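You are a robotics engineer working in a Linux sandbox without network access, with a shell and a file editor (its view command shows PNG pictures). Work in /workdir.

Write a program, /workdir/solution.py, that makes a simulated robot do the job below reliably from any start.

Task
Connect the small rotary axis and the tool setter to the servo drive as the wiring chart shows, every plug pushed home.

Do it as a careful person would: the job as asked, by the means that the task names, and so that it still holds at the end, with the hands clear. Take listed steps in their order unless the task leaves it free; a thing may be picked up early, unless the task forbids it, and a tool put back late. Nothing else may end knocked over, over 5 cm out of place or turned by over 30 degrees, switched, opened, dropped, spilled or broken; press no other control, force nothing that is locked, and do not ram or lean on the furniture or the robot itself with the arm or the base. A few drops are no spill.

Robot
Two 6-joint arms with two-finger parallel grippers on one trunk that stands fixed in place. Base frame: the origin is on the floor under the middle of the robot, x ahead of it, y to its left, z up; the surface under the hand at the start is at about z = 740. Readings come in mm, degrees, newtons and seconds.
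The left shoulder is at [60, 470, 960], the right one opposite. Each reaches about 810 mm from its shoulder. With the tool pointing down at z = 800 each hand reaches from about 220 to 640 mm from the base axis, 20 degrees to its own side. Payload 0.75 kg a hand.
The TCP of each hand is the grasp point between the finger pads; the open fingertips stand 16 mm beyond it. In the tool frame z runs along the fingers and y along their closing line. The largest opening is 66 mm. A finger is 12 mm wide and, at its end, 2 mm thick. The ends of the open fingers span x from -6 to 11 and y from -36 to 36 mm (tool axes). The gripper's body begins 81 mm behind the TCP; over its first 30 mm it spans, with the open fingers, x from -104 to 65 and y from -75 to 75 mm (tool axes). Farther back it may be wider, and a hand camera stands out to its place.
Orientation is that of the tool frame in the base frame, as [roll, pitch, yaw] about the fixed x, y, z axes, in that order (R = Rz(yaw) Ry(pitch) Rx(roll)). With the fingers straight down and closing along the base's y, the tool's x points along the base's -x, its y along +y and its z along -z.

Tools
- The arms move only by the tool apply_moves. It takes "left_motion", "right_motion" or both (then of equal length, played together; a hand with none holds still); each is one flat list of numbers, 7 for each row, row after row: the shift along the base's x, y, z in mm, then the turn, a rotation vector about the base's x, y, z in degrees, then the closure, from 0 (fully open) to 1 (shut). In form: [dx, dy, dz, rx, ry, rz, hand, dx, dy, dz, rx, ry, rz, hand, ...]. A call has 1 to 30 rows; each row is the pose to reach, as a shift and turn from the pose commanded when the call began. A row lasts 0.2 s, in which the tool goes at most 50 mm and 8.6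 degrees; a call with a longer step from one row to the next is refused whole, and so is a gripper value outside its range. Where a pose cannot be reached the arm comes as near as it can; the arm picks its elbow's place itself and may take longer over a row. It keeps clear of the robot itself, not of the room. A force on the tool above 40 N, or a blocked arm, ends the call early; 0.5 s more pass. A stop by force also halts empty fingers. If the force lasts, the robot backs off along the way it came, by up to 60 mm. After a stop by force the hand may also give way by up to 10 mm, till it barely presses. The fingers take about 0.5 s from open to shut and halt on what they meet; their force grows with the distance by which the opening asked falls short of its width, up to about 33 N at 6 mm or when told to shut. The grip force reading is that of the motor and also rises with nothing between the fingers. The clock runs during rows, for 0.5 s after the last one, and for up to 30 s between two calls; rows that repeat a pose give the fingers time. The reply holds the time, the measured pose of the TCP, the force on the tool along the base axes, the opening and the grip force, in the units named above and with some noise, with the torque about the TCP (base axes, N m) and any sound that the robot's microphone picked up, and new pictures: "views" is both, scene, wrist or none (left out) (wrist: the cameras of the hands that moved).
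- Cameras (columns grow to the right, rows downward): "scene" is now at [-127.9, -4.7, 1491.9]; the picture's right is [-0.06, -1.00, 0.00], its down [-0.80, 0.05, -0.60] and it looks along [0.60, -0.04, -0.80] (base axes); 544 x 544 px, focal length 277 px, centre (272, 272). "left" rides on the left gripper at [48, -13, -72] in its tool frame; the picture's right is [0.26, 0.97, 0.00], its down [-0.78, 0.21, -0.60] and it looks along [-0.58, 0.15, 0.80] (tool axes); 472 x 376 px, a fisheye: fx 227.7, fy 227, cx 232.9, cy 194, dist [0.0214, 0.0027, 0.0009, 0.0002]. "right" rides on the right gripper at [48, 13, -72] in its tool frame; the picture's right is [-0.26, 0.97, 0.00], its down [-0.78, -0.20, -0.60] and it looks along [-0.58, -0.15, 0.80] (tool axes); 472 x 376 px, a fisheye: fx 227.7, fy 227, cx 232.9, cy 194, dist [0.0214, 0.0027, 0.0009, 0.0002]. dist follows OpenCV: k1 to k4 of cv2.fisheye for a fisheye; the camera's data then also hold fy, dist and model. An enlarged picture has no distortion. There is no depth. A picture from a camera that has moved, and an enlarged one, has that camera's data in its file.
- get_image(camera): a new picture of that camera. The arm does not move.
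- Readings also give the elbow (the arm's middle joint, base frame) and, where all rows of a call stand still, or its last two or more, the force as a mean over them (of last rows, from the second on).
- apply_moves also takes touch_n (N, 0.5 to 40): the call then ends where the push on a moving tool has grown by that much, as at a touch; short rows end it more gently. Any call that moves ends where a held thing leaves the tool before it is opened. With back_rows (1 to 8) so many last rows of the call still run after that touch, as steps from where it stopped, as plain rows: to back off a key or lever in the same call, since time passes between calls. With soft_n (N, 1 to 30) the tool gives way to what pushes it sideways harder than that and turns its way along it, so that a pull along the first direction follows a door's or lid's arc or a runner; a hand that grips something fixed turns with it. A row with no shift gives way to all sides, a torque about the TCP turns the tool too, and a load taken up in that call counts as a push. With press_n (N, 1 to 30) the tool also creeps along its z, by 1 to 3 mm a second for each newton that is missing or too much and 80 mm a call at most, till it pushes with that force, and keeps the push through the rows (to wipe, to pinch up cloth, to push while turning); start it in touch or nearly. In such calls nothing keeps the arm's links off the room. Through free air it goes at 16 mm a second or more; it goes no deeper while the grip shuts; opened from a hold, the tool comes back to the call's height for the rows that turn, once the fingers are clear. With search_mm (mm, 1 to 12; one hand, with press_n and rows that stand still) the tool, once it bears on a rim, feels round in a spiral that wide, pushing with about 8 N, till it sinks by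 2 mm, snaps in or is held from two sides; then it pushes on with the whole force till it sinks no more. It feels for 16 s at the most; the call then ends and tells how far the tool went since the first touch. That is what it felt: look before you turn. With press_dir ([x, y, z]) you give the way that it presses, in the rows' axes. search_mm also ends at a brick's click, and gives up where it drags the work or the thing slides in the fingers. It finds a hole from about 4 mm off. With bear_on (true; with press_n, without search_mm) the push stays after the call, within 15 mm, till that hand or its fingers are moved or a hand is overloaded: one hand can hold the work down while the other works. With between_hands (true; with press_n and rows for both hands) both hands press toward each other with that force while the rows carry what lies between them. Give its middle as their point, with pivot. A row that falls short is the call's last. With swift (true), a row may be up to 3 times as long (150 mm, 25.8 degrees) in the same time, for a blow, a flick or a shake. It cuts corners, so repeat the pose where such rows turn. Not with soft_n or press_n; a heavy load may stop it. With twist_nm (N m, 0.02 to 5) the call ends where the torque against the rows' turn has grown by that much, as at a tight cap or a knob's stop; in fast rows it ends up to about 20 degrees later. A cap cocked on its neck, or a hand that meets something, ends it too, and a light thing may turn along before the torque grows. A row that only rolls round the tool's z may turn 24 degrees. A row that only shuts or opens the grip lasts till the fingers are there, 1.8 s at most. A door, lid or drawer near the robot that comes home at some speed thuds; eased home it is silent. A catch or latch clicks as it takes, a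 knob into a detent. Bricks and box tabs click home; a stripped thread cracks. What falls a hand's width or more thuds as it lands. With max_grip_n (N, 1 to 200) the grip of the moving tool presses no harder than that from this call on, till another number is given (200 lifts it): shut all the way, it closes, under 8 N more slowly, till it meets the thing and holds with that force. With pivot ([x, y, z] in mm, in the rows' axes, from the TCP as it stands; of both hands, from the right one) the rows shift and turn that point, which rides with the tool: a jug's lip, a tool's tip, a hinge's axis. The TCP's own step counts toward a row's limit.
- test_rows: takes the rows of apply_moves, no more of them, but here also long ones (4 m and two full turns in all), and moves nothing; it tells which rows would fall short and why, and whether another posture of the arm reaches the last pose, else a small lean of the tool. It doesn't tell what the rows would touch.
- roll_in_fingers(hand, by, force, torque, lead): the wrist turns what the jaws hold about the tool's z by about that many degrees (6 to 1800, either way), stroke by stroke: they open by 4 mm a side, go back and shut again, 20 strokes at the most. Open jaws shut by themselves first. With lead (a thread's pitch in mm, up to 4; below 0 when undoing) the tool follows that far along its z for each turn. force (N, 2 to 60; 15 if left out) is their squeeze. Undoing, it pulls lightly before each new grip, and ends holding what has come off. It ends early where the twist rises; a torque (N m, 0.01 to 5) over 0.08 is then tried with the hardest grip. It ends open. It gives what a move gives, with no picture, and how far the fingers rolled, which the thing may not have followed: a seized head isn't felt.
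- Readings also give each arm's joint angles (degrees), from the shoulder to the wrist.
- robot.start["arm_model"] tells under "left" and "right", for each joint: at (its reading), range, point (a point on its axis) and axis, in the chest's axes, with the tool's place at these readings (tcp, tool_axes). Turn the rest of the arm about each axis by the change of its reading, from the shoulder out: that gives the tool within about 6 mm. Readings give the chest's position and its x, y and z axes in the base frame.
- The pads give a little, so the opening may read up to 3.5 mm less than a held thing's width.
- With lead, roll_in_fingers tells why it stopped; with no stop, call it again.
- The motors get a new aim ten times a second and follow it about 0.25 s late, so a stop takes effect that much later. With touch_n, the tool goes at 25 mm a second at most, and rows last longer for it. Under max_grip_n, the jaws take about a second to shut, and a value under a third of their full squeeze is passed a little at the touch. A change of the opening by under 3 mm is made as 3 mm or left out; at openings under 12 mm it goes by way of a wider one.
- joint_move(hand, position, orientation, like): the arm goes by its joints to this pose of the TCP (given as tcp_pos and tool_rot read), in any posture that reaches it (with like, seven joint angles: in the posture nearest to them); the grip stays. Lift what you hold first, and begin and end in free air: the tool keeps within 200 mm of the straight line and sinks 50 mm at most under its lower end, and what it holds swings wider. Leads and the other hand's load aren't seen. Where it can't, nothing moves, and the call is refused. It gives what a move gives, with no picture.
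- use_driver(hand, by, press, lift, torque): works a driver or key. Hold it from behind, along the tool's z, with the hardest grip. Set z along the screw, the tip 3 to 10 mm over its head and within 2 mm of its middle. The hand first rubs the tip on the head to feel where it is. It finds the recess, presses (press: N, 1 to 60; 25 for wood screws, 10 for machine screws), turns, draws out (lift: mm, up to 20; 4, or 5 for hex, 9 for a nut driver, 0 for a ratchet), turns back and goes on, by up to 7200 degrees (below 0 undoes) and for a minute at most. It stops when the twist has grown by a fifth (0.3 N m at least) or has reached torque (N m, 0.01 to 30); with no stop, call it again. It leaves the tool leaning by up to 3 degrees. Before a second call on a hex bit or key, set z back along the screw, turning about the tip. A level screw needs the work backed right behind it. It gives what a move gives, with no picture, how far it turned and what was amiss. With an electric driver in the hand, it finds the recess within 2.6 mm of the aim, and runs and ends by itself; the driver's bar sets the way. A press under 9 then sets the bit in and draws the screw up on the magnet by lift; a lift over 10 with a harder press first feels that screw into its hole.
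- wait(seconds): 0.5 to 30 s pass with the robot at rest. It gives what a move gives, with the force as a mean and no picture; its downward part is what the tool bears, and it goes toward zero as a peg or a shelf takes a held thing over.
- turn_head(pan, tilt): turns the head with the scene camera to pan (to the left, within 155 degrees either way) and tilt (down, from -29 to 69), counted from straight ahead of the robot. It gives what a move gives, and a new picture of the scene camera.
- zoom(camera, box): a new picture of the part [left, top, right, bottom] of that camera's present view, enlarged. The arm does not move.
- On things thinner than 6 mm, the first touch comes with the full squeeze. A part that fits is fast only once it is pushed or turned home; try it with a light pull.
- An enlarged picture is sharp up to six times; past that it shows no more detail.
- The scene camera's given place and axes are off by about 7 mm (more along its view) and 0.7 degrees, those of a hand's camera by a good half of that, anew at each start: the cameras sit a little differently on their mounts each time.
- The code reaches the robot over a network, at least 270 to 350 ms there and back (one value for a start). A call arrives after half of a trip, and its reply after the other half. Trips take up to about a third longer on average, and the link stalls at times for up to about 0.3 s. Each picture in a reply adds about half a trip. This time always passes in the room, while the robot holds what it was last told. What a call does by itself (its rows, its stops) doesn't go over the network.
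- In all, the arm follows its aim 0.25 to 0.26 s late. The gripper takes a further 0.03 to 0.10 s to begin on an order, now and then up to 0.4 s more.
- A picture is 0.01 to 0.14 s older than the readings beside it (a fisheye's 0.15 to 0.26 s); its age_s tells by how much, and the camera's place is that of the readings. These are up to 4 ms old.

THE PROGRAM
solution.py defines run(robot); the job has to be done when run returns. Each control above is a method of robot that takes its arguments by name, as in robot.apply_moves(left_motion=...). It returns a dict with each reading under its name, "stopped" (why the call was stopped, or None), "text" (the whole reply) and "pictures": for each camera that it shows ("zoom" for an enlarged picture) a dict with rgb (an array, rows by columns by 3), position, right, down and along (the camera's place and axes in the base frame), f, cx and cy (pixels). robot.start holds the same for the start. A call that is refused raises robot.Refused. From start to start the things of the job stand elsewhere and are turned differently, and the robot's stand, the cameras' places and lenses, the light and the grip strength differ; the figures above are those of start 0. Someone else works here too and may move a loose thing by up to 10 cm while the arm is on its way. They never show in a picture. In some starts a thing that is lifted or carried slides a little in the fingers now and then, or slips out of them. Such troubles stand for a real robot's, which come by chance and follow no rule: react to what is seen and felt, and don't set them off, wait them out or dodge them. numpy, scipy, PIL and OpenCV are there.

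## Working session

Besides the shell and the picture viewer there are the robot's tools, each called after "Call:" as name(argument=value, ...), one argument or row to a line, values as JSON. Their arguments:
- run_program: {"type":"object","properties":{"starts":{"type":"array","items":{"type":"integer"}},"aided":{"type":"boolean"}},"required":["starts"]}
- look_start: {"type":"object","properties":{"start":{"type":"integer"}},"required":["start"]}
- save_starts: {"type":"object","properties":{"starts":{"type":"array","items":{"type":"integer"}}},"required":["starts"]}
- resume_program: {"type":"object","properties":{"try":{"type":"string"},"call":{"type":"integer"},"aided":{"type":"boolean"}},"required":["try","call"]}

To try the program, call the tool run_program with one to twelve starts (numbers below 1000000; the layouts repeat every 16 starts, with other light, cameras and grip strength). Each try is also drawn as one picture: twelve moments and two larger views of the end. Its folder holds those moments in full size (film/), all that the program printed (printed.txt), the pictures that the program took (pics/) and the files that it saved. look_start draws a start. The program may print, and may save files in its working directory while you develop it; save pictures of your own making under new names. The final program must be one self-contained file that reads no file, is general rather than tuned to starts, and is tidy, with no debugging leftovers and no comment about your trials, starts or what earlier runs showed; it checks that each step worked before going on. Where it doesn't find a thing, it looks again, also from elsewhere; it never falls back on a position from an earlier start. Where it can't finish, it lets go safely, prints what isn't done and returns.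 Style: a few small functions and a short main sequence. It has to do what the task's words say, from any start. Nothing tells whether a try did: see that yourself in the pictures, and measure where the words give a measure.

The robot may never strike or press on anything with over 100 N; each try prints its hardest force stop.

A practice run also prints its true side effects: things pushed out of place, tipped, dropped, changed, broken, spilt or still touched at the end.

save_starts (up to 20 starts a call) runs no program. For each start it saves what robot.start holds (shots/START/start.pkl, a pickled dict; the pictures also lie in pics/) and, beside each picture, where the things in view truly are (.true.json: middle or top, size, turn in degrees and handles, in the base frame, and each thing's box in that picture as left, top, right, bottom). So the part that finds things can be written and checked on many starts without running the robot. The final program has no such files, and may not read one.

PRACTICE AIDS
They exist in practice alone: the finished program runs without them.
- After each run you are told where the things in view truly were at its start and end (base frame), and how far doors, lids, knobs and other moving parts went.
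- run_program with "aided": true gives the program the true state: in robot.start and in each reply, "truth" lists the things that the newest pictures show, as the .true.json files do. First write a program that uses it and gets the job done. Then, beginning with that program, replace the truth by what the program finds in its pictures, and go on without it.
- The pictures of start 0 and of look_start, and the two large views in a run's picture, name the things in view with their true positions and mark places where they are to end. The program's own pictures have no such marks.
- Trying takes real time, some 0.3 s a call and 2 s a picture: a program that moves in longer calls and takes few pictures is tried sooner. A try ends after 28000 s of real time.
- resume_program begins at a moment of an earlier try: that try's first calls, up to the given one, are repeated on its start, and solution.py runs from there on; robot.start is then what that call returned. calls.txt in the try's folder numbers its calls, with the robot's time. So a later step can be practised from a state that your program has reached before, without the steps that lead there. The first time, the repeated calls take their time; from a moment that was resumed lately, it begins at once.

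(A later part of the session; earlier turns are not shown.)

View /workdir/dev/a.png

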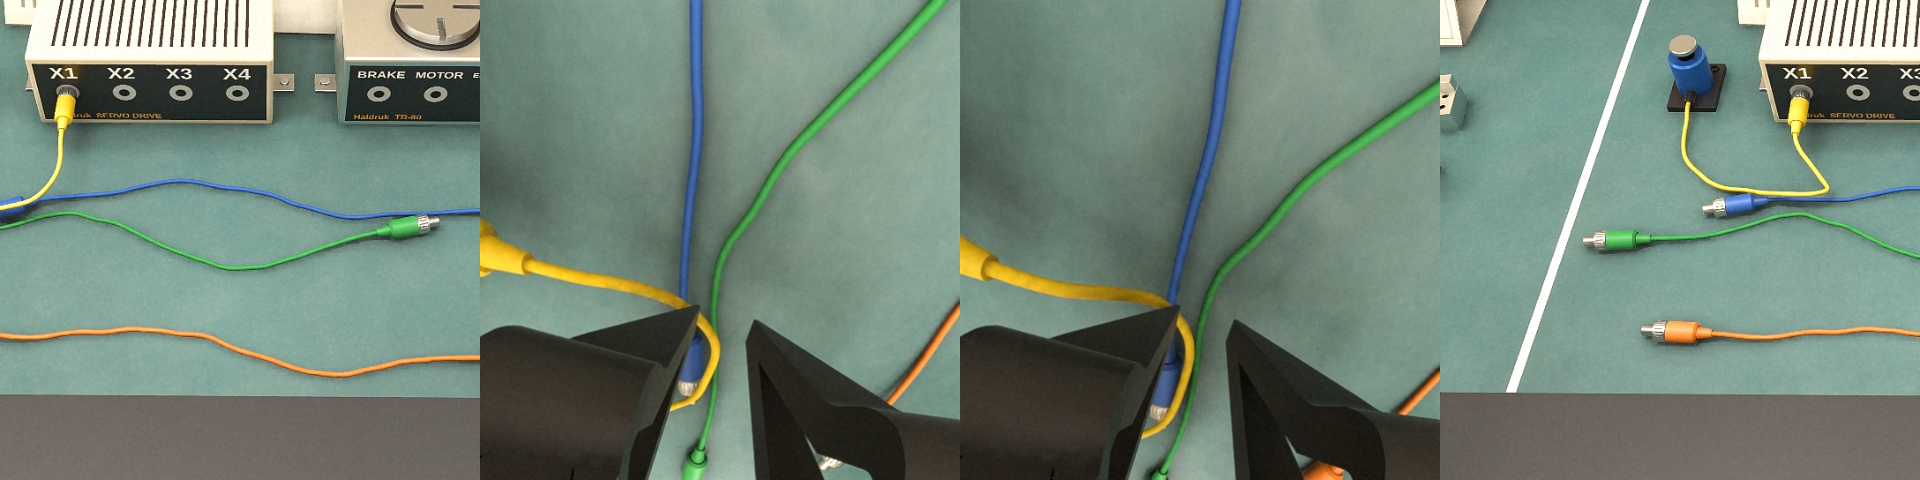

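```bash
cd /workdir; ls; ls dev; wc -l src/*; cat src/p1_base.py
```

```text
dev
pics
runs
shots
solution.py
src
start0
a.png
after.txt
b.png
before.txt
build.sh
c.png
ed.py
ends.py
exp1.py
exp2.py
exp3.py
final_041.py
final_042.py
final_before_wrap.py
fits.py
geo.py
good_027.py
hx.py
ik.py
kid.py
ld.py
lib0.py
m0.png
m1.png
mont.py
multi.py
pull.py
pushx.py
px.sh
refit.pkl
refit0.pkl
resume.py
seg.py
show.py
src_022
src_026
src_027
src_030
src_031
src_035
src_038
src_039
src_040
src_041
src_042
states.pkl
sum.sh
survey_exp.py
t1.py
t10.py
t11.py
t12.py
t13.py
t14.py
t15.py
t16.py
t17.py
t18.py
t19.py
t2.py
t20.py
t21.py
t22.py
t23.py
t24.py
t25.py
t26.py
t27.py
t28.py
t3.py
t30.py
t31.py
t32.py
t33.py
t34.py
t35.py
t36.py
t37.py
t38.py
t39.py
t4.py
t40.py
t41.py
t42.py
t43.py
t44.py
t45.pkl
t45.py
t46.py
t47.py
t48.py
t49.py
t5.py
t50.py
t51.py
t6.py
t7.py
t8.py
t9.py
t90.py
t91.py
t92.py
t93.py
t94.py
t95.py
t96.py
t97.py
t98.py
tables.py
vis0.py
vis1.py
words.pkl
wrap.py
x_pinch.py
x_pinch2.py
  241 src/p1_base.py
  235 src/p2_fit.py
  262 src/p3_survey.py
  147 src/p4_plan.py
  444 src/p5_act.py
 1329 total
"""Wires the rotary axis and the tool setter to the servo drive as the wiring chart shows.

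Lengths are in mm, angles in degrees and forces in N.
"""
from collections import namedtuple
from contextlib import suppress
from dataclasses import dataclass, replace
from itertools import product
from operator import itemgetter

import cv2
import numpy as np
from scipy.optimize import least_squares, linear_sum_assignment
from scipy.spatial.distance import cdist
from scipy.spatial.transform import Rotation
import pickle, traceback  #DBG
np.set_printoptions(precision=1, suppress=True, linewidth=200)  #DBG
LOG, KEPT, ZOOMS = [], [], [0]  #DBG
def log(*a): LOG.append(' '.join(f'{x:.2f}' if isinstance(x, (float, np.floating)) else str(x) for x in a))  #DBG
def keep(name, view, *a): KEPT.append((name, view.number, view.position, *[tuple(x) if isinstance(x, tuple) else x for x in a]))  #DBG

TABLE_Z = 740
# A plug is measured along its axis from where the coloured body meets the metal collar.
BODY_RADIUS, BODY_END, BOOT_START, BOOT_END, COLLAR_END, PIN_END = 8.3, -23.2, -25.1, -36.8, 10.7, 22
CABLE_RADIUS = 2.5
TABLE_MARGINS = 305, 110   # from the last socket to the table's near edge and to its right edge
SEATED = 11.7   # from the body of a plug that is home to the ring of its socket
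RING_RADIUS, HOLE_RADIUS, SOCKET_PITCH, SOCKET_Z, BOX_TOP = 11.1, 4.8, 54, TABLE_Z + 46, TABLE_Z + 92
# For each lead's colour: its range of hue with the least saturation, and a mix of channels in which it stands out.
HUES = {'yellow': (36, 75, 0.44), 'green': (95, 150, 0.36), 'blue': (203, 245, 0.33), 'orange': (5, 36, 0.55)}
TINTS = {'yellow': (.5, .5, -1), 'green': (-.3, 1, -.7), 'blue': (0, -1, 1), 'orange': (1, -.6, -.4)}
AHEAD, LEFT, UP = np.eye(3)
FULL_OPENING, WRIST_TO_TCP, ARM_LINK = 66, 200, 303
BEAM_FRONT, BEAM_TOP = 183, 842   # the robot's own beam, with the room that the arms leave round it
MOST_TRIES, MOST_STEPS = 12, 40
TILT = 25   # how far the fingers lean back from upright, along a plug that they hold
PAD = np.array([3.3, 0, 8.5])   # where the fingers hold a plug, in tool axes
CLOSE_UP, WIDE, WIDEST = [133, 65, 333, 265], [103, 0, 363, 260], [83, 0, 383, 300]   # parts of a hand camera's picture

Part = namedtuple('Part', 'point axis')   # a plug, socket or stretch of cable; the axis points the way a plug goes in
Loose = namedtuple('Loose', 'colour plug score')
Table = namedtuple('Table', 'plugs traces loops')


class Setback(Exception):
    """A step did not work."""


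# ---------------------------------------------------------------- geometry

def unit(v):
    return v / np.linalg.norm(v, axis=-1, keepdims=True)


def length(v):
    return np.linalg.norm(v, axis=-1)


def across(v, axis):
    return v - np.multiply.outer(v @ axis, axis)


def on_table(point):
    return point[2] < TABLE_Z + 30


def level_axis(yaw):
    return np.array([np.cos(np.radians(yaw)), np.sin(np.radians(yaw)), 0])


def yaw_of(axis):
    return np.degrees(np.arctan2(axis[1], axis[0]))


def turn_between(a, b):
    """The smallest rotation that takes direction a to direction b."""
    normal = np.cross(a, b)
    return Rotation.from_rotvec(unit(normal + 1e-12) * np.arctan2(length(normal), a @ b)).as_matrix()


def turn_vector(matrix):
    return Rotation.from_matrix(matrix).as_rotvec(degrees=True)


def attitude(axis, tilt, roll=0):
    """Tool axes for fingers that point down, close across the axis, lean along it by tilt and round it by roll."""
    side = unit(np.cross(UP, axis))
    lean = Rotation.from_euler('XY', [roll, 180 - tilt], degrees=True).as_matrix()
    return np.column_stack([axis, side, np.cross(axis, side)]) @ lean


# ---------------------------------------------------------------- cameras and hands

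class View:
    """A picture with its camera, whose given place is corrected by a shift."""

    def __init__(self, picture, shift=0):
        self.rgb, self.focal = picture['rgb'], picture['f']
        self.position = np.array(picture['position']) + shift
        self.centre = np.array([picture['cx'], picture['cy']])
        self.axes = Rotation.from_matrix([picture['right'], picture['down'], picture['along']]).as_matrix()
        self.number = ZOOMS[0]  #DBG

    def project(self, points):
        local = (points - self.position) @ self.axes.T
        return self.centre + self.focal * local[..., :2] / local[..., 2:]

    def scale(self, point):
        """Pixels to the mm at this point."""
        return self.focal / ((point - self.position) @ self.axes[2])

    def at_scale(self, pixel, scale):
        return self.position + ((pixel - self.centre) @ self.axes[:2] + self.focal * self.axes[2]) / scale

    def at_height(self, pixel, z):
        ray = self.at_scale(pixel, 1) - self.position
        return self.position + ray * (z - self.position[2]) / ray[..., 2:]


class Link:
    """Talks to the robot and keeps its newest readings."""

    def __init__(self, robot):
        self.robot, self.reading, self.clicked = robot, robot.start, False

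    def listen(self, reply):
        self.clicked |= any(sound in reply['text'] for sound in ('snap', 'click'))
        return reply

    def zoom(self, camera, box, shift=0):
        ZOOMS[0] += 1  #DBG
        return View(self.listen(self.robot.zoom(camera=camera, box=box))['pictures']['zoom'], shift)

    def move(self, moves, step=30, **options):
        """Shifts the commanded pose of each hand along a line and turns it by a rotation vector."""
        count = max(max(length(shift) / step, length(turn) / 7) for shift, turn in moves.values())
        for hand, (shift, turn) in moves.items():
            rows = np.linspace(0, [*shift, *turn, 0], int(min(count, 29)) + 2)[1:]
            rows[:, 6] = 1 - hand.opening / FULL_OPENING
            options[hand.name + '_motion'] = rows.ravel().tolist()
        self.reading = self.listen(self.robot.apply_moves(**options))
        text = self.reading['text'].split('\n')  #DBG
        for hand, (shift, turn) in moves.items(): log('   ', hand.name[0], text[0], 'by', np.array(shift, float), np.array(turn, float), 'p', hand.position, 'F', hand.force, 'gap', hand.gap, hand.read('gripper_force'), *[l[:90] for l in text if not l.startswith(('t:', 'left', 'right', 'chest', 'head', 'stops so'))])  #DBG


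class Head:
    def __init__(self, link):
        self.link, self.whole = link, None
        self.plugs = []   # the loose plugs as they last lay

    def turn(self, pan):
        self.whole = View(self.link.robot.turn_head(pan=pan, tilt=50)['pictures']['scene'])

    def look(self, point, radius):
        """An enlarged picture of what lies round this point."""
        half = radius * self.whole.scale(point)
        middle = np.clip(self.whole.project(point), half, len(self.whole.rgb) - half)
        return self.link.zoom('scene', [round(v) for v in (*middle - half, *middle + half)])


class Hand:
    """An arm with its gripper and camera. Its offset brings its readings into line with the scene camera."""

    def __init__(self, link, name):
        self.link, self.name, self.side = link, name, 1 if name == 'left' else -1
        self.shoulder = np.add(link.robot.start['chest position'], link.robot.start['arm_model'][name]['point'][1])
        self.opening, self.offset, self.camera_shift = FULL_OPENING, np.zeros(3), np.zeros(3)
        self.held = None   # the plug between the fingers, in tool axes
        self.failed = []   # the poses of grasps that did not work

    position = property(lambda self: self.read('tcp_pos') + self.offset)
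    axes = property(lambda self: Rotation.from_euler('xyz', self.read('tool_rot'), degrees=True).as_matrix())
    force = property(lambda self: np.array(self.read('ft_force')))
    gap = property(lambda self: self.read('finger_gap'))

    def read(self, name):
        return self.link.reading[f'{self.name}_{name}']

    def move(self, shift, turn=(0, 0, 0), **options):
        self.link.move({self: (shift, turn)}, **options)

    def way_to(self, position, axes):
        return position - self.position, turn_vector(axes @ self.axes.T)

    def go(self, position, axes, **options):
        """Moves by as much as the measured pose is off this one."""
        self.move(*self.way_to(position, axes), **options)

    def open_to(self, opening):
        self.opening = opening
        self.move((0, 0, 0))

    def lead_for(self, force):
        """How far the command must lie beyond a level push: the arm gives most round its first joint."""
        arm = across(self.position - self.shoulder, UP)
        outward = force @ unit(arm)
        return outward * (0.4 * unit(arm) + 0.3 * UP) + 2 * (length(arm) / 650) ** 2 * (force - outward * unit(arm))

    def relax(self):
        """Takes back the level push that the command still holds."""
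        for _ in range(3):
            if length(self.force[:2]) > 8:
                self.move(0.6 * self.lead_for(across(self.force, UP)))

    def park(self):
        """Goes up and aside, out of the scene camera's way."""
        place, robot = self.shoulder + [220, 0, 100], self.link.robot
        if length(place - self.position) > 60:
            self.go(place, attitude(AHEAD, 0), step=40)
        if length(place - self.position) > 60:
            log('JOINT_MOVE', self.name)  #DBG
            with suppress(robot.Refused):
                self.link.reading = robot.joint_move(hand=self.name, position=place.tolist(), orientation=[180, 0, 180],
                                                     like=robot.start[self.name + '_joint angles'])

    def look(self, box):
        return self.link.zoom(self.name, box, self.offset + self.axes @ self.camera_shift)

    def relative(self, part):
        return Part((part.point - self.position) @ self.axes, part.axis @ self.axes)

    def absolute(self, part):
        return Part(self.position + self.axes @ part.point, self.axes @ part.axis)


@dataclass(eq=False)
class Socket:
    point: np.ndarray
    axis: np.ndarray
    hand: Hand
    colour: str
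    filled: bool = False   # a plug may stand in it
    home: bool = False
    buried: bool = False   # its plug lies under another lead
    tries: int = 0

    @property
    def seat(self):
        return Part(self.point - SEATED * self.axis, self.axis)
```

```bash
cd /workdir; cat src/p4_plan.py
```

```text
# ---------------------------------------------------------------- choosing grasps

@dataclass
class Grasp:
    hand: Hand
    along: float
    tilt: float
    roll: float
    radius: float = BODY_RADIUS   # of what it takes

    @property
    def opening(self):
        return np.interp(self.radius, (CABLE_RADIUS, BODY_RADIUS), (20, 29))

    def pose(self, part):
        """Where the open hand takes the part; on the table the lower finger of a rolled hand stops it short."""
        axes, short = attitude(part.axis, self.tilt, self.roll), BODY_RADIUS - self.radius
        if on_table(part.point):
            short += (self.opening / 2 + 2) * np.tan(np.radians(abs(self.roll)))
        return part.point + self.along * part.axis - axes @ (PAD + [0, 0, short]), axes


def gripper_points(opening):
    """Points on the outside of the fingers, their rail and the two camera housings, in tool axes."""
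    points = [(x, side * (opening / 2 + np.interp(z, (-30, 16), (21, 2))), z) for z in np.linspace(-55, 16, 9)
              for x in np.linspace(np.interp(z, (-55, 16), (-28, -2)), np.interp(z, (-55, 16), (28, 8)), 3)
              for side in (-1, 1)]
    points += product((-35, -10, 15), np.linspace(-75, 75, 11), (-72, -95))
    points += product((35, 50, 65), (-33, 0, 33), (-60, -95))
    points += product((-108, -60), (-21, 21), (-100, -140))
    return np.array(points)


def clearance(points, sockets, own=None):
    """How far points are from the row of devices and from the plugs that stand in them, but for that of one socket."""
    last = sockets[-1]
    depth = (points - last.point) @ unit(np.cross(sockets[0].point - last.point, UP))
    distances = [-depth, points[..., 2] - BOX_TOP - np.clip(depth, 0, 30), last.point[1] - 45 - points[..., 1]]
    nearest = np.max(distances, axis=0)
    for socket in sockets:
        if socket.filled and socket is not own:
            along = np.multiply.outer(np.clip((points - socket.point) @ socket.axis, -50, 0), socket.axis)
            nearest = np.minimum(nearest, length(points - socket.point - along) - BODY_RADIUS)
    return nearest


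def arm_strain(hand, position, axes):
    """How near a pose takes the arm to the end of its reach, or the wrist to the end of its turn."""
    arm = position - hand.offset - WRIST_TO_TCP * axes[:, 2] - hand.shoulder
    forearm = arm / 2 - unit(across(UP, unit(arm))) * np.sqrt(max(ARM_LINK ** 2 - arm @ arm / 4, 0))
    bend = np.cross(forearm, axes[:, 2]) @ axes
    roughly = yaw_of(-axes[:, 0]) - yaw_of(arm)
    last_joint = roughly + (180 - np.degrees(np.arctan2(bend[0], bend[1])) - roughly) % 360 - 180
    stretch = np.interp(length(arm), (500, 560, 580, 900), (0, 1, 5, 200))
    return stretch + max(abs(last_joint) - 160, abs(yaw_of(-axes[:, 0])) - 145, 0)


def strain(grasp, part, sockets, own=None):
    """How awkward a grasp is: for the arm, by lack of room for the gripper, and by being like one that failed."""
    hand, (position, axes), outline = grasp.hand, grasp.pose(part), gripper_points(grasp.opening)
    points = position + outline @ axes.T
    crowding = 1 + 0.08 * length(outline - PAD) - clearance(points, sockets, own)
    in_beam = ([BEAM_FRONT, BEAM_TOP] - (points - hand.offset)[:, ::2]).min(1)
    failures = sum(length(position - there) < 20 and abs(axes - turned).max() < 0.15 for there, turned in hand.failed)
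    return arm_strain(hand, position, axes) + max(crowding.max(), in_beam.max(), 0) + 3 * failures


def clutter(grasp, part, colour, table):
    """How much of other leads lies where the fingers come down and shut."""
    others = np.vstack([table.traces[other] for other in HUES if other != colour])
    offsets = others - part.point - grasp.along * part.axis
    sideways = abs(offsets @ np.cross(UP, part.axis)) - grasp.opening / 2
    return min(0.4 * ((abs(offsets @ part.axis) < 7) & (sideways > -4) & (sideways < 2)).sum(), 6)


def fenced(point, table):
    """How far right a point must go to leave a loop, or 0: a plug lifted from in there winds its cable round it."""
    x, y, _ = point + 15 * LEFT
    loops = [loop for loop in table.loops if cv2.pointPolygonTest(loop, (x, y), True) > 3]
    return max((y - loop[..., 1].min() + 25 for loop in loops), default=0)


def plan_insertion(socket, sockets, tilt):
    """The least strain, and the roll for it, of pushing a plug home that is held at this tilt."""
    return min((strain(Grasp(socket.hand, -9, tilt, roll), socket.seat, sockets, socket) + 0.045 * abs(roll), roll)
               for roll in range(-50, 51, 5))


def plan_grasp(loose, socket, sockets, table):
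    """The cost of the cheapest grasp that serves both to pick the plug up and to push it home, and that grasp."""
    options = []
    for tilt in (TILT, 13, 19, 30):
        insertion, _ = plan_insertion(socket, sockets, tilt)
        for along, roll in product((-9, -13, -5), range(-18, 19, 6)):
            grasp = Grasp(socket.hand, along, tilt, roll)
            plainness = 0.08 * abs(roll) + 0.1 * abs(along + 9) + 0.04 * abs(tilt - TILT)
            cost = strain(grasp, loose.plug, sockets) + clutter(grasp, loose.plug, loose.colour, table)
            options.append((cost + plainness + insertion / 3, grasp))
    cost, grasp = min(options, key=itemgetter(0))
    return cost + 8 * bool(fenced(middle_of(loose.plug), table)), grasp


def plan_pinch(loose, sockets, table, hands):
    """The cheapest grasp, by either hand, on the cable of a plug, and the stretch of cable that it takes.

    Fingers that are rolled far shut over a cable that lies flat; only just behind the plug does it stand off the table.
    """
    options, way = [], -50 * AHEAD - fenced(middle_of(loose.plug), table) * LEFT
    for stretch in follow_cable(table.traces[loose.colour], loose.plug):
        distance = length(stretch.point - loose.plug.point)
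        remoteness = distance / 30 + fenced(stretch.point + 10 * LEFT, table)
        flatness = np.interp(distance, (48, 68), (0, 1))
        for hand, facing, tilt, roll in product(hands, (1, -1), (0, 15, 30), range(-30, 31, 6)):
            grasp, cable = Grasp(hand, 0, tilt, roll, CABLE_RADIUS), Part(stretch.point, facing * stretch.axis)
            cost = remoteness + 0.12 * abs(roll) + 0.6 * flatness * max(abs(roll) - 15, 0) + 0.02 * tilt
            cost += strain(grasp, cable, sockets) + strain(grasp, Part(cable.point + way, cable.axis), sockets) / 2
            options.append((cost + clutter(grasp, cable, loose.colour, table), grasp, cable))
    if not options:
        raise Setback(f'the {loose.colour} cable was not found')
    log('  pinch cost', min(o[0] for o in options))  #DBG
    return min(options, key=itemgetter(0))[1:]


def plan_tow(loose, hand, pinch, cable, sockets, table):
    """The shift and turn of the pinched cable that draw its plug to where this hand can easily take it."""
    plug, inside, options = loose.plug, fenced(middle_of(loose.plug), table), []
    takes = [Grasp(hand, -9, *lean) for lean in ((TILT, 0), (13, -18), (13, 18))]
    others = [middle_of(other.plug) for other in table.plugs if other is not loose]
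    plugged = {socket.colour for socket in sockets if socket.filled} - {loose.colour}
    fixed = np.vstack([sockets[0].point, *(table.traces[colour] for colour in plugged)])
    for ahead, left, yaw in product(range(-150, 101, 25), range(-160, 161, 32), (0, -25, 25, -50, 50)):
        way, turn = np.array([ahead, left, 0]), turn_between(AHEAD, level_axis(yaw))
        goal = Part(cable.point + way, turn @ cable.axis)
        place = Part(goal.point + turn @ (plug.point - cable.point), turn @ plug.axis)
        cost = abs(length(way) - 60) / 50 + abs(yaw) / 30 + max(way @ plug.axis + 20, 0) / 40
        cost += strain(pinch, goal, sockets)
        cost += np.interp(sockets[0].point[0] - place.point[0], (0, 100, 210, 310), (15, 0, 0, 10))
        cost += sum(max(55 - length(middle_of(place) - other), 0) / 8 for other in others)
        cost += fenced(place.point, table) + bool(inside) * max(place.point[1] - plug.point[1] + inside, 0) / 3
        cost += min(0.1 * (cdist(fixed, np.linspace(cable.point, goal.point, 9)).min(1) < 20).sum(), 10)
        cost += min(strain(take, place, sockets) + 0.08 * abs(take.roll) for take in takes)
        cost += clutter(takes[0], place, loose.colour, table) / 4
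        options.append((cost, way, yaw * UP))
    log('  tow cost', min(o[0] for o in options), 'inside', inside)  #DBG
    return min(options, key=itemgetter(0))[1:]
```

```bash
cd /workdir; cat src/p5_act.py
```

```text
# ---------------------------------------------------------------- handling one plug

def see_plug(hand, colour, guess, within, box=CLOSE_UP):
    view = hand.look(box)
    plug = fit_plug(view, colour, guess, within)
    if plug is None:
        raise Setback(f'the {colour} plug is not where it was')
    return plug, view


def see_held_plug(hand, colour):
    """Checks that the last move went through, and looks how the plug now sits in the fingers."""
    if hand.gap < 3:
        raise Setback(f'the {colour} plug slipped out of the fingers')
    plug, view = see_plug(hand, colour, hand.absolute(hand.held), 10)
    hand.held = hand.relative(plug)
    return plug, view


def travel(ways):
    """Carries held plugs: each hand goes its way, given as a shift and a turn."""
    link = next(iter(ways)).link
    link.move(ways, step=20)
    if link.reading['stopped'] or any(length(hand.force) > 20 for hand in ways):
        raise Setback('a plug was not carried freely: ' + (link.reading['stopped'] or 'its lead pulls'))


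def reach_for(grasp, part):
    """Brings the open fingers over a part; the grasp counts as failed till something is gripped."""
    hand = grasp.hand
    hand.opening = grasp.opening
    position, axes = grasp.pose(part)
    hand.failed.append((position, axes))
    for way in ([-40, 0, 110], [-22, 0, 50]):
        hand.go(position + way, axes)
        if hand.link.reading['stopped'] or length(position + way - hand.position) > 50:
            raise Setback(f'the {hand.name} hand did not get there')


def descend(hand, position, axes):
    """Comes down between whatever lies beside the fingers; over the table, till they bear lightly on it."""
    down = unit(across(axes[:, 2], np.cross(UP, axes[:, 1]) / length(axes[:2, 1])))
    for height in (20, 12):
        hand.go(position - height * down, axes)
        if hand.link.reading['stopped'] or length(hand.force) > 18:
            raise Setback(f'something is in the way of the {hand.name} hand')
    hand.go(position + 12 * on_table(position - 15 * UP) * down, axes, step=3, touch_n=12)


def shut(hand, least):
    """Shuts in two stages; on the table, a rolled hand sinks as its lower finger comes in."""
    sink = min(20 * abs(hand.axes[2, 1]), 6) * on_table(hand.position - 15 * UP)
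    for opening in (hand.opening - 9, 0):
        hand.opening = opening
        hand.move(-sink * UP)
    if not least < hand.gap < 18:
        raise Setback(f'the {hand.name} hand did not get a grip')


def pick(grasp, socket, plug):
    """Steers the fingers round a socket's plug by the hand's camera and shuts them."""
    hand, colour = grasp.hand, socket.colour
    reach_for(grasp, plug)
    plug, _ = see_plug(hand, colour, plug, 35, WIDE)
    for slack in (1, 1, 1.3):
        position, axes = grasp.pose(plug)
        hand.go(position + [-12, 0, 30], axes)
        plug, _ = see_plug(hand, colour, plug, 10, WIDE)
        descend(hand, grasp.pose(plug)[0], axes)
        plug, _ = see_plug(hand, colour, plug, 10)
        miss = (grasp.pose(plug)[0] - hand.position) @ hand.axes
        log('  miss', miss)  #DBG
        if (abs(miss + [0, 0, 2]) < np.array([4, 5, 5.5]) * slack).all():
            break
        hand.move([-10, 0, 75])
    else:
        raise Setback(f'the fingers did not get round the {colour} plug')
    point, axis = hand.relative(plug)
    hand.held = Part(point * [1, 0, 1], axis)
    shut(hand, 10)
    plug, view = see_held_plug(hand, colour)
    log('  gripped', hand.held.point + (PAD - hand.held.point) @ hand.held.axis * hand.held.axis, hand.held.axis * 100, hand.gap)  #DBG
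    socket.buried = covered(view, plug)
    if socket.buried:
        raise Setback(f'another lead lies over the {colour} plug')
    hand.failed.pop()


def let_go(hand, way):
    hand.held = None
    hand.open_to(29)
    hand.move(way)


def see_cable(hand, colour, guess, within, sockets):
    view = hand.look(WIDE)
    cable = cable_near(trace_lead([view], colour, sockets), guess, within)
    log('  cable', f'#{view.number}', *((cable.point, yaw_of(cable.axis)) if cable else ())); keep('cable', view, cable or guess)  #DBG
    if cable is None or cable.axis @ guess.axis < 0.8:
        raise Setback(f'the {colour} cable is not where it was')
    return cable


def tow(loose, taker, sockets, table, hands):
    """Pinches a plug's cable and draws the plug along the table to where a hand can take it better."""
    grasp, cable = plan_pinch(loose, sockets, table, hands)
    hand, (way, turn) = grasp.hand, plan_tow(loose, taker, grasp, cable, sockets, table)
    log('TOW', loose.colour, loose.plug.point, hand.name, 'at', cable.point, yaw_of(cable.axis), 'tilt', grasp.tilt, 'roll', grasp.roll, 'by', way, turn[2])  #DBG
    reach_for(grasp, cable)
    cable = see_cable(hand, loose.colour, cable, 30, sockets)
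    position, axes = grasp.pose(cable)
    hand.go(position + [-12, 0, 30], axes)
    descend(hand, grasp.pose(see_cable(hand, loose.colour, cable, 12, sockets))[0], axes)
    shut(hand, 0.7)
    hand.move(way * [0.15, 0, 0] + 35 * UP, step=10)
    if hand.gap < 0.7:
        raise Setback(f'the {loose.colour} cable slipped out of the fingers')
    hand.failed.pop()
    hand.move(way * [0.15, 0.8, 0], step=5, touch_n=16)
    hand.move(way * [0.7, 0.2, 0], turn, step=5, touch_n=16)
    hand.move(-40 * UP, step=5, touch_n=12)
    let_go(hand, 100 * UP)


def aim(socket, sockets):
    """Checks how the plug sits in the fingers, and gives the hand's pose for it just before its socket."""
    hand = socket.hand
    see_held_plug(hand, socket.colour)
    tilt, along = np.degrees(np.arcsin(hand.held.axis[2])), (PAD - hand.held.point) @ hand.held.axis
    if not (8 < tilt < 42 and -20 < along < 1 and (hand.held.point + along * hand.held.axis)[2] < 16):
        raise Setback(f'the {socket.colour} plug has moved too far in the fingers')
    axes = attitude(socket.axis, tilt, plan_insertion(socket, sockets, tilt)[1])
    log('  held', along, tilt, 'depth', (hand.held.point + along * hand.held.axis)[2], 'roll', plan_insertion(socket, sockets, tilt)[1], 'gap', hand.gap, hand.read('gripper_force'))  #DBG
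    return socket.point - PIN_END * socket.axis - axes @ hand.held.point, axes


def lift_lead(lead, sockets):
    """Brings the ends of a lead before their sockets together, so that none swings free; the second one waits aside."""
    rooms = {socket.hand: socket.point[0] - socket.hand.position[0] for socket in lead}
    travel({hand: ([np.interp(room, (60, 160), (-35, 10)), 0, 95], np.zeros(3)) for hand, room in rooms.items()})
    ways = {}
    for socket, aside in zip(lead, (0, 290)):
        position, axes = aim(socket, sockets)
        position += (lead[0].point - socket.point) * LEFT + [-95, aside, 40]
        ways[socket.hand] = socket.hand.way_to(position, axes)
    travel(ways)


def approach(socket, sockets):
    """Brings the held plug before its socket from above and behind, over the plugs that are in already."""
    position, axes = aim(socket, sockets)
    for distance, height in ((80, 40), (62, 14), (48, 3)):
        travel({socket.hand: socket.hand.way_to(position - distance * socket.axis + height * UP, axes)})


def sight_ring(socket):
    """Finds the ring beyond the held plug, edging aside while the finger under the camera hides much of it."""
    hand = socket.hand
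    for least in (0.72, 0.72, 0.65, 0.55):
        plug, view = see_held_plug(hand, socket.colour)
        ring = fit_ring(view, Part(socket.point, socket.axis), plug, least)
        if ring:
            return ring
        hand.move(3 * socket.axis - 7 * hand.side * LEFT, step=5)
    raise Setback(f'the socket for the {socket.colour} plug was not seen')


def line_up(socket, rise):
    """Steers the pin to just before the hole, always forward to keep the joints' play taken up. Gives the ring."""
    hand, ring = socket.hand, sight_ring(socket)
    for distance in (37, 28, 20, 12, 5):
        plug, view = see_held_plug(hand, socket.colour)
        seen = fit_ring(view, ring, plug, 0.7) if distance >= 20 else None
        ring = seen or fit_ring(view, ring, plug, 0.3, in_plane=True) or ring
        upright = turn_between(ring.axis, socket.axis)   # the wrist is not quite turned as it reads
        turn = turn_between(plug.axis, ring.axis) if distance > 10 else np.eye(3)
        tip = hand.position + turn @ (plug.point + PIN_END * plug.axis - hand.position)
        log('  tip-ring', upright @ (plug.point + PIN_END * plug.axis - ring.point), 'angle', np.degrees(upright @ plug.axis - socket.axis)[1:])  #DBG
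        goal = hand.position + upright @ (ring.point - tip) - distance * socket.axis + rise * UP
        hand.move(goal - hand.position, turn_vector(turn), step=5)
    log('  final miss', goal - hand.position)  #DBG
    return ring if length(across(goal - hand.position, socket.axis)) < 3 else None


def push_home(socket, ring):
    """Feels the pin into the hole, then pushes, keeping the plug straight, till it clicks or stands firm deep in."""
    hand, firm = socket.hand, 0
    hand.link.clicked = False
    first, most, step = hand.position, 0, -1  #DBG
    hand.move((0, 0, 0), press_n=10, press_dir=socket.axis.tolist(), search_mm=4)
    for _ in range(26):
        step += 1  #DBG
        plug, view = see_held_plug(hand, socket.colour)
        pin, lever = plug.point + PIN_END * plug.axis - ring.point, PIN_END - (PAD - hand.held.point) @ hand.held.axis
        push = -hand.force @ socket.axis
        firm += push > 22 and distance_to_ring(view, plug) < SEATED + 0.6
        log('  push', step, distance_to_ring(view, plug), 'pin', pin, 'e', across(lever * plug.axis, ring.axis)[1:], 'lever', lever); most = max(most, -hand.force[0])  #DBG
        astray = length(across(pin, ring.axis)) > 6 or lever < PIN_END - 1
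        if hand.link.clicked or firm > 3 or astray or snagged(view, plug, socket.colour):
            break
        hand.move(hand.lead_for(np.clip(27 - push, -2, 2.5) * socket.axis) + 0.8 * across(lever * plug.axis, ring.axis))
    log('PUSH', socket.colour, hand.name, 'clicked', hand.link.clicked, 'steps', step, 'travel', (hand.position - first) @ socket.axis, 'most', most, 'pin', pin, 'lever', lever)  #DBG
    hand.relax()
    return hand.link.clicked or firm > 3


def back_off(socket):
    """Draws the held plug straight out, harder if it does not come, and then up and away."""
    hand, start = socket.hand, socket.hand.position
    hand.move(-25 * socket.axis, step=10)
    if (start - hand.position) @ socket.axis < 8:
        hand.move(hand.lead_for(-10 * socket.axis), step=5)
    hand.move(-50 * socket.axis + 50 * UP, step=10)


def plug_in(socket, sockets):
    """Puts the held plug home and lets go of it. The pin is aimed a little high: one that lands low slides off."""
    hand = socket.hand
    for rise in (0.8, 3, 1.5):
        approach(socket, sockets)
        ring = line_up(socket, rise)
        if ring and push_home(socket, ring):
            socket.filled = True
            let_go(hand, -55 * hand.axes[:, 2] + 10 * UP)
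            return inspect(socket)
        back_off(socket)
    raise Setback(f'the {socket.colour} plug did not go home')


def inspect(socket):
    """Looks from where the hand is whether the socket holds its plug, and whether that is home. Gives the plug."""
    view = socket.hand.look(WIDE)
    plug = fit_plug(view, socket.colour, socket.seat, 20)
    socket.filled = plug is not None
    socket.home = socket.filled and distance_to_ring(view, plug) < SEATED + 2.5
    log('INSPECT', socket.colour, socket.hand.name, socket.home, plug and distance_to_ring(view, plug))  #DBG
    return plug


def check_socket(socket, sockets):
    """Has a close look at a socket in doubt; a plug that stands in it but is not home is drawn out and put in anew."""
    hand, grasp = socket.hand, Grasp(socket.hand, -9, TILT, plan_insertion(socket, sockets, TILT)[1])
    log('CHECK', socket.colour, hand.name)  #DBG
    position, axes = grasp.pose(socket.seat)
    hand.opening = 40
    for height in (45, 10):
        hand.go(position - 50 * axes[:, 2] + height * UP, axes)
    plug = inspect(socket)
    if socket.filled and not socket.home:
        socket.tries += 1
        pick(grasp, socket, plug)
        socket.filled = False
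        back_off(socket)
        plug_in(socket, sockets)
    hand.park()


# ---------------------------------------------------------------- the job

def look_round(head, hands, sockets):
    """With the hands out of the way, notes which sockets are filled and gives pictures of the table."""
    for hand in hands:
        hand.park()
    middle = np.mean([socket.point for socket in sockets], axis=0)
    views = [head.look(np.array([middle[0] - 140, middle[1] + y, TABLE_Z]), 220) for y in (-240, 30, 300)]
    for view in views: keep('table', view)  #DBG
    look_over_sockets(views, sockets)
    return views


def look_with_hands(hands):
    """Pictures of the table from above, for a plug that the scene camera does not show well."""
    views = []
    for hand in hands:
        for y in (400, 230, 60):
            hand.go(np.array([330, hand.side * y, TABLE_Z + 190]), attitude(AHEAD, -10))
            views.append(hand.look(WIDE))
            keep('table', views[-1])  #DBG
        hand.park()
    return views


def ends_of(lead, table):
    """The loose plugs of a lead, from right to left like its sockets."""
    ends = [loose for loose in table.plugs if loose.colour == lead[0].colour]
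    return sorted(ends, key=lambda loose: loose.plug.point[1])


def well_seen(lead, table):
    return sum(loose.score > 0.7 for loose in ends_of(lead, table)) == len(lead)


def hidden_end(colour, sockets, table):
    """Where a plug must lie that does not show: beyond the stretch of its cable that is farthest from its socket."""
    trace = table.traces[colour]
    fixed = max((socket for socket in sockets if socket.colour == colour), key=lambda socket: socket.filled)
    for tip in sorted(trace, key=lambda point: -length(point - fixed.point)):
        stretch = cable_near(trace, Part(tip, tip - trace[length(trace - tip) < 25].mean(0)), 3)
        if stretch:
            return Loose(colour, Part(stretch.point - BOOT_END * stretch.axis, stretch.axis), 0)
    raise Setback(f'the {colour} lead was not found')


def hindrance(lead, sockets, table):
    """How much the lead, once in, would lie over the other loose plugs and narrow the room at the other sockets."""
    right, left = lead[0].point, lead[-1].point
    points = [loose.plug.point for loose in table.plugs if loose.colour != lead[0].colour]
    covering = sum(max(1 - (right[0] - x) / 250, 0) * max(1 - max(right[1] - y, y - left[1], 0) / 80, 0)
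                   for x, y, _ in points)
    after = [replace(socket, filled=True) if socket in lead else socket for socket in sockets]
    narrowing = [plan_insertion(socket, after, TILT)[0] - plan_insertion(socket, sockets, TILT)[0]
                 for socket in after if not socket.filled]
    return covering + sum(narrowing)


def next_lead(sockets, table):
    """Of the leads whose ends show: one with a single loose end, else one fenced in, else the handiest on top."""
    def rank(lead):
        ends, own = ends_of(lead, table), table.traces[lead[0].colour]
        others = [table.traces[other[0].colour] for other in leads if other is not lead]
        free = not any(fenced(middle_of(loose.plug), table) for loose in ends)
        under = sum(lies_under(own, other) > lies_under(other, own) for other in others)
        return len(ends) < len(lead), len(lead), free, under, hindrance(lead, sockets, table)

    leads = open_leads(sockets)
    log('  rank', *[f'{lead[0].colour} {np.array(rank(lead))}' for lead in leads])  #DBG
    return min(leads, key=rank)


def in_the_way(lead, sockets, table):
    """The loose plugs of other leads, each with its socket, that would lie right under the plugs of this one."""
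    pairs = [pair for other in open_leads(sockets) if other != lead for pair in zip(other, ends_of(other, table))]
    return [(socket, loose) for socket, loose in pairs
            if socket.tries < 2 and min(length(middle_of(loose.plug) - own.seat.point) for own in lead) < 100]


def work_on(lead, sockets, table, hands):
    """Draws a plug that is out of sight, in the way or awkward to take to a better place, or else plugs the lead in."""
    ends = ends_of(lead, table)
    if not ends:
        log('  hidden end')  #DBG
        return tow(hidden_end(lead[0].colour, sockets, table), lead[0].hand, sockets, table, hands)
    if len(ends) < len(lead):
        lead = [min(lead, key=lambda socket: length(socket.point - ends[0].plug.point))]
    for socket, loose in in_the_way(lead, sockets, table) if len(lead) > 1 else []:
        socket.tries += 1
        log('  in the way')  #DBG
        return tow(loose, socket.hand, sockets, table, hands)
    plans = [plan_grasp(loose, socket, sockets, table) for socket, loose in zip(lead, ends)]
    log('  cost', [round(float(cost), 1) for cost, _ in plans])  #DBG
    for socket, loose, (cost, grasp) in zip(lead, ends, plans):
        if socket.buried or cost > 3.5 + socket.tries:
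            socket.buried = False
            return tow(loose, socket.hand, sockets, table, hands)
    for socket, loose, (_, grasp) in zip(lead, ends, plans):
        log('PLUG', loose.colour, loose.plug.point, grasp.hand.name, 'along', grasp.along, 'tilt', grasp.tilt, 'roll', grasp.roll)  #DBG
        pick(grasp, socket, loose.plug)
    lift_lead(lead, sockets)
    for socket in lead:
        plug_in(socket, sockets)
        socket.hand.park()


def open_leads(sockets):
    """The empty sockets that are still worth a try, lead by lead, each from right to left."""
    leads = [[socket for socket in sockets[::-1] if socket.colour == colour and not socket.filled] for colour in HUES]
    return [lead for lead in leads if lead and max(socket.tries for socket in lead) < MOST_TRIES]


def in_doubt(sockets):
    return [socket for socket in sockets if socket.filled and not socket.home and socket.tries < MOST_TRIES]


def take_step(head, hands, sockets):
    """Settles the sockets in doubt and works on one lead. Tells whether there was anything left to do."""
    views = look_round(head, hands, sockets)
    for socket in in_doubt(sockets):
        check_socket(socket, sockets)
    if not open_leads(sockets):
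        return bool(in_doubt(sockets))
    table = read_table(views, sockets, head.plugs)
    lead = next_lead(sockets, table)
    for socket in lead:
        socket.tries += 1
    if not well_seen(lead, table):
        table = table._replace(plugs=read_table(views + look_with_hands(hands), sockets, head.plugs).plugs)
    head.plugs = [loose for loose in table.plugs if loose.score > 0.7]
    work_on(lead, sockets, table, hands)
    return True


def free_hand(hand, sockets):
    """After a setback: lays down what the hand still holds, well before the sockets, and lifts it clear."""
    ahead = sockets[0].axis
    if hand.held and hand.gap > 3 and not on_table(hand.position):
        hand.move(-max(130 - (sockets[0].point - hand.position) @ ahead, 0) * ahead, step=10)
        plug = hand.absolute(hand.held)
        axes = turn_between(plug.axis, unit(across(plug.axis, UP))) @ hand.axes
        position = np.append(plug.point[:2], TABLE_Z + BODY_RADIUS) - axes @ hand.held.point
        hand.go(position + 42 * UP, axes, step=20)
        with suppress(Setback):
            descend(hand, position, axes)
    if hand.held or hand.position[2] < BOX_TOP + 30:
        let_go(hand, 100 * UP - 20 * ahead)


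def find_sockets(head, hands):
    for aside in (0, 8, -25, 25):
        try:
            return survey(head, hands, aside)
        except Setback as setback:
            print(setback)
            log('SETBACK', setback)  #DBG
    return []


def report(sockets):
    if not sockets:
        return 'Not done: nothing is plugged in.'
    left = [f'socket {k} from the left ({socket.colour})' for k, socket in enumerate(sockets, 1) if not socket.home]
    return 'Not done: ' + ', '.join(left) if left else 'All seven plugs are home.'


def run(robot):
    link = Link(robot)
    head, hands = Head(link), [Hand(link, 'left'), Hand(link, 'right')]
    sockets = find_sockets(head, hands)
    for _ in range(MOST_STEPS if sockets else 0):
        try:
            if not take_step(head, hands, sockets):
                break
        except (Setback, robot.Refused) as setback:
            print(setback)
            log('SETBACK', setback)  #DBG
            for hand in hands:
                free_hand(hand, sockets)
    for hand in hands:
        hand.park()
    print(report(sockets))
_run = run  #DBG
def run(robot):  #DBG
    try: _run(robot)  #DBG
    except Exception: log('CRASH', traceback.format_exc()); print(traceback.format_exc())  #DBG
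    finally: open('log.txt', 'w').write('\n'.join(LOG) + '\n'); pickle.dump(KEPT, open('out.pkl', 'wb'))  #DBG
```

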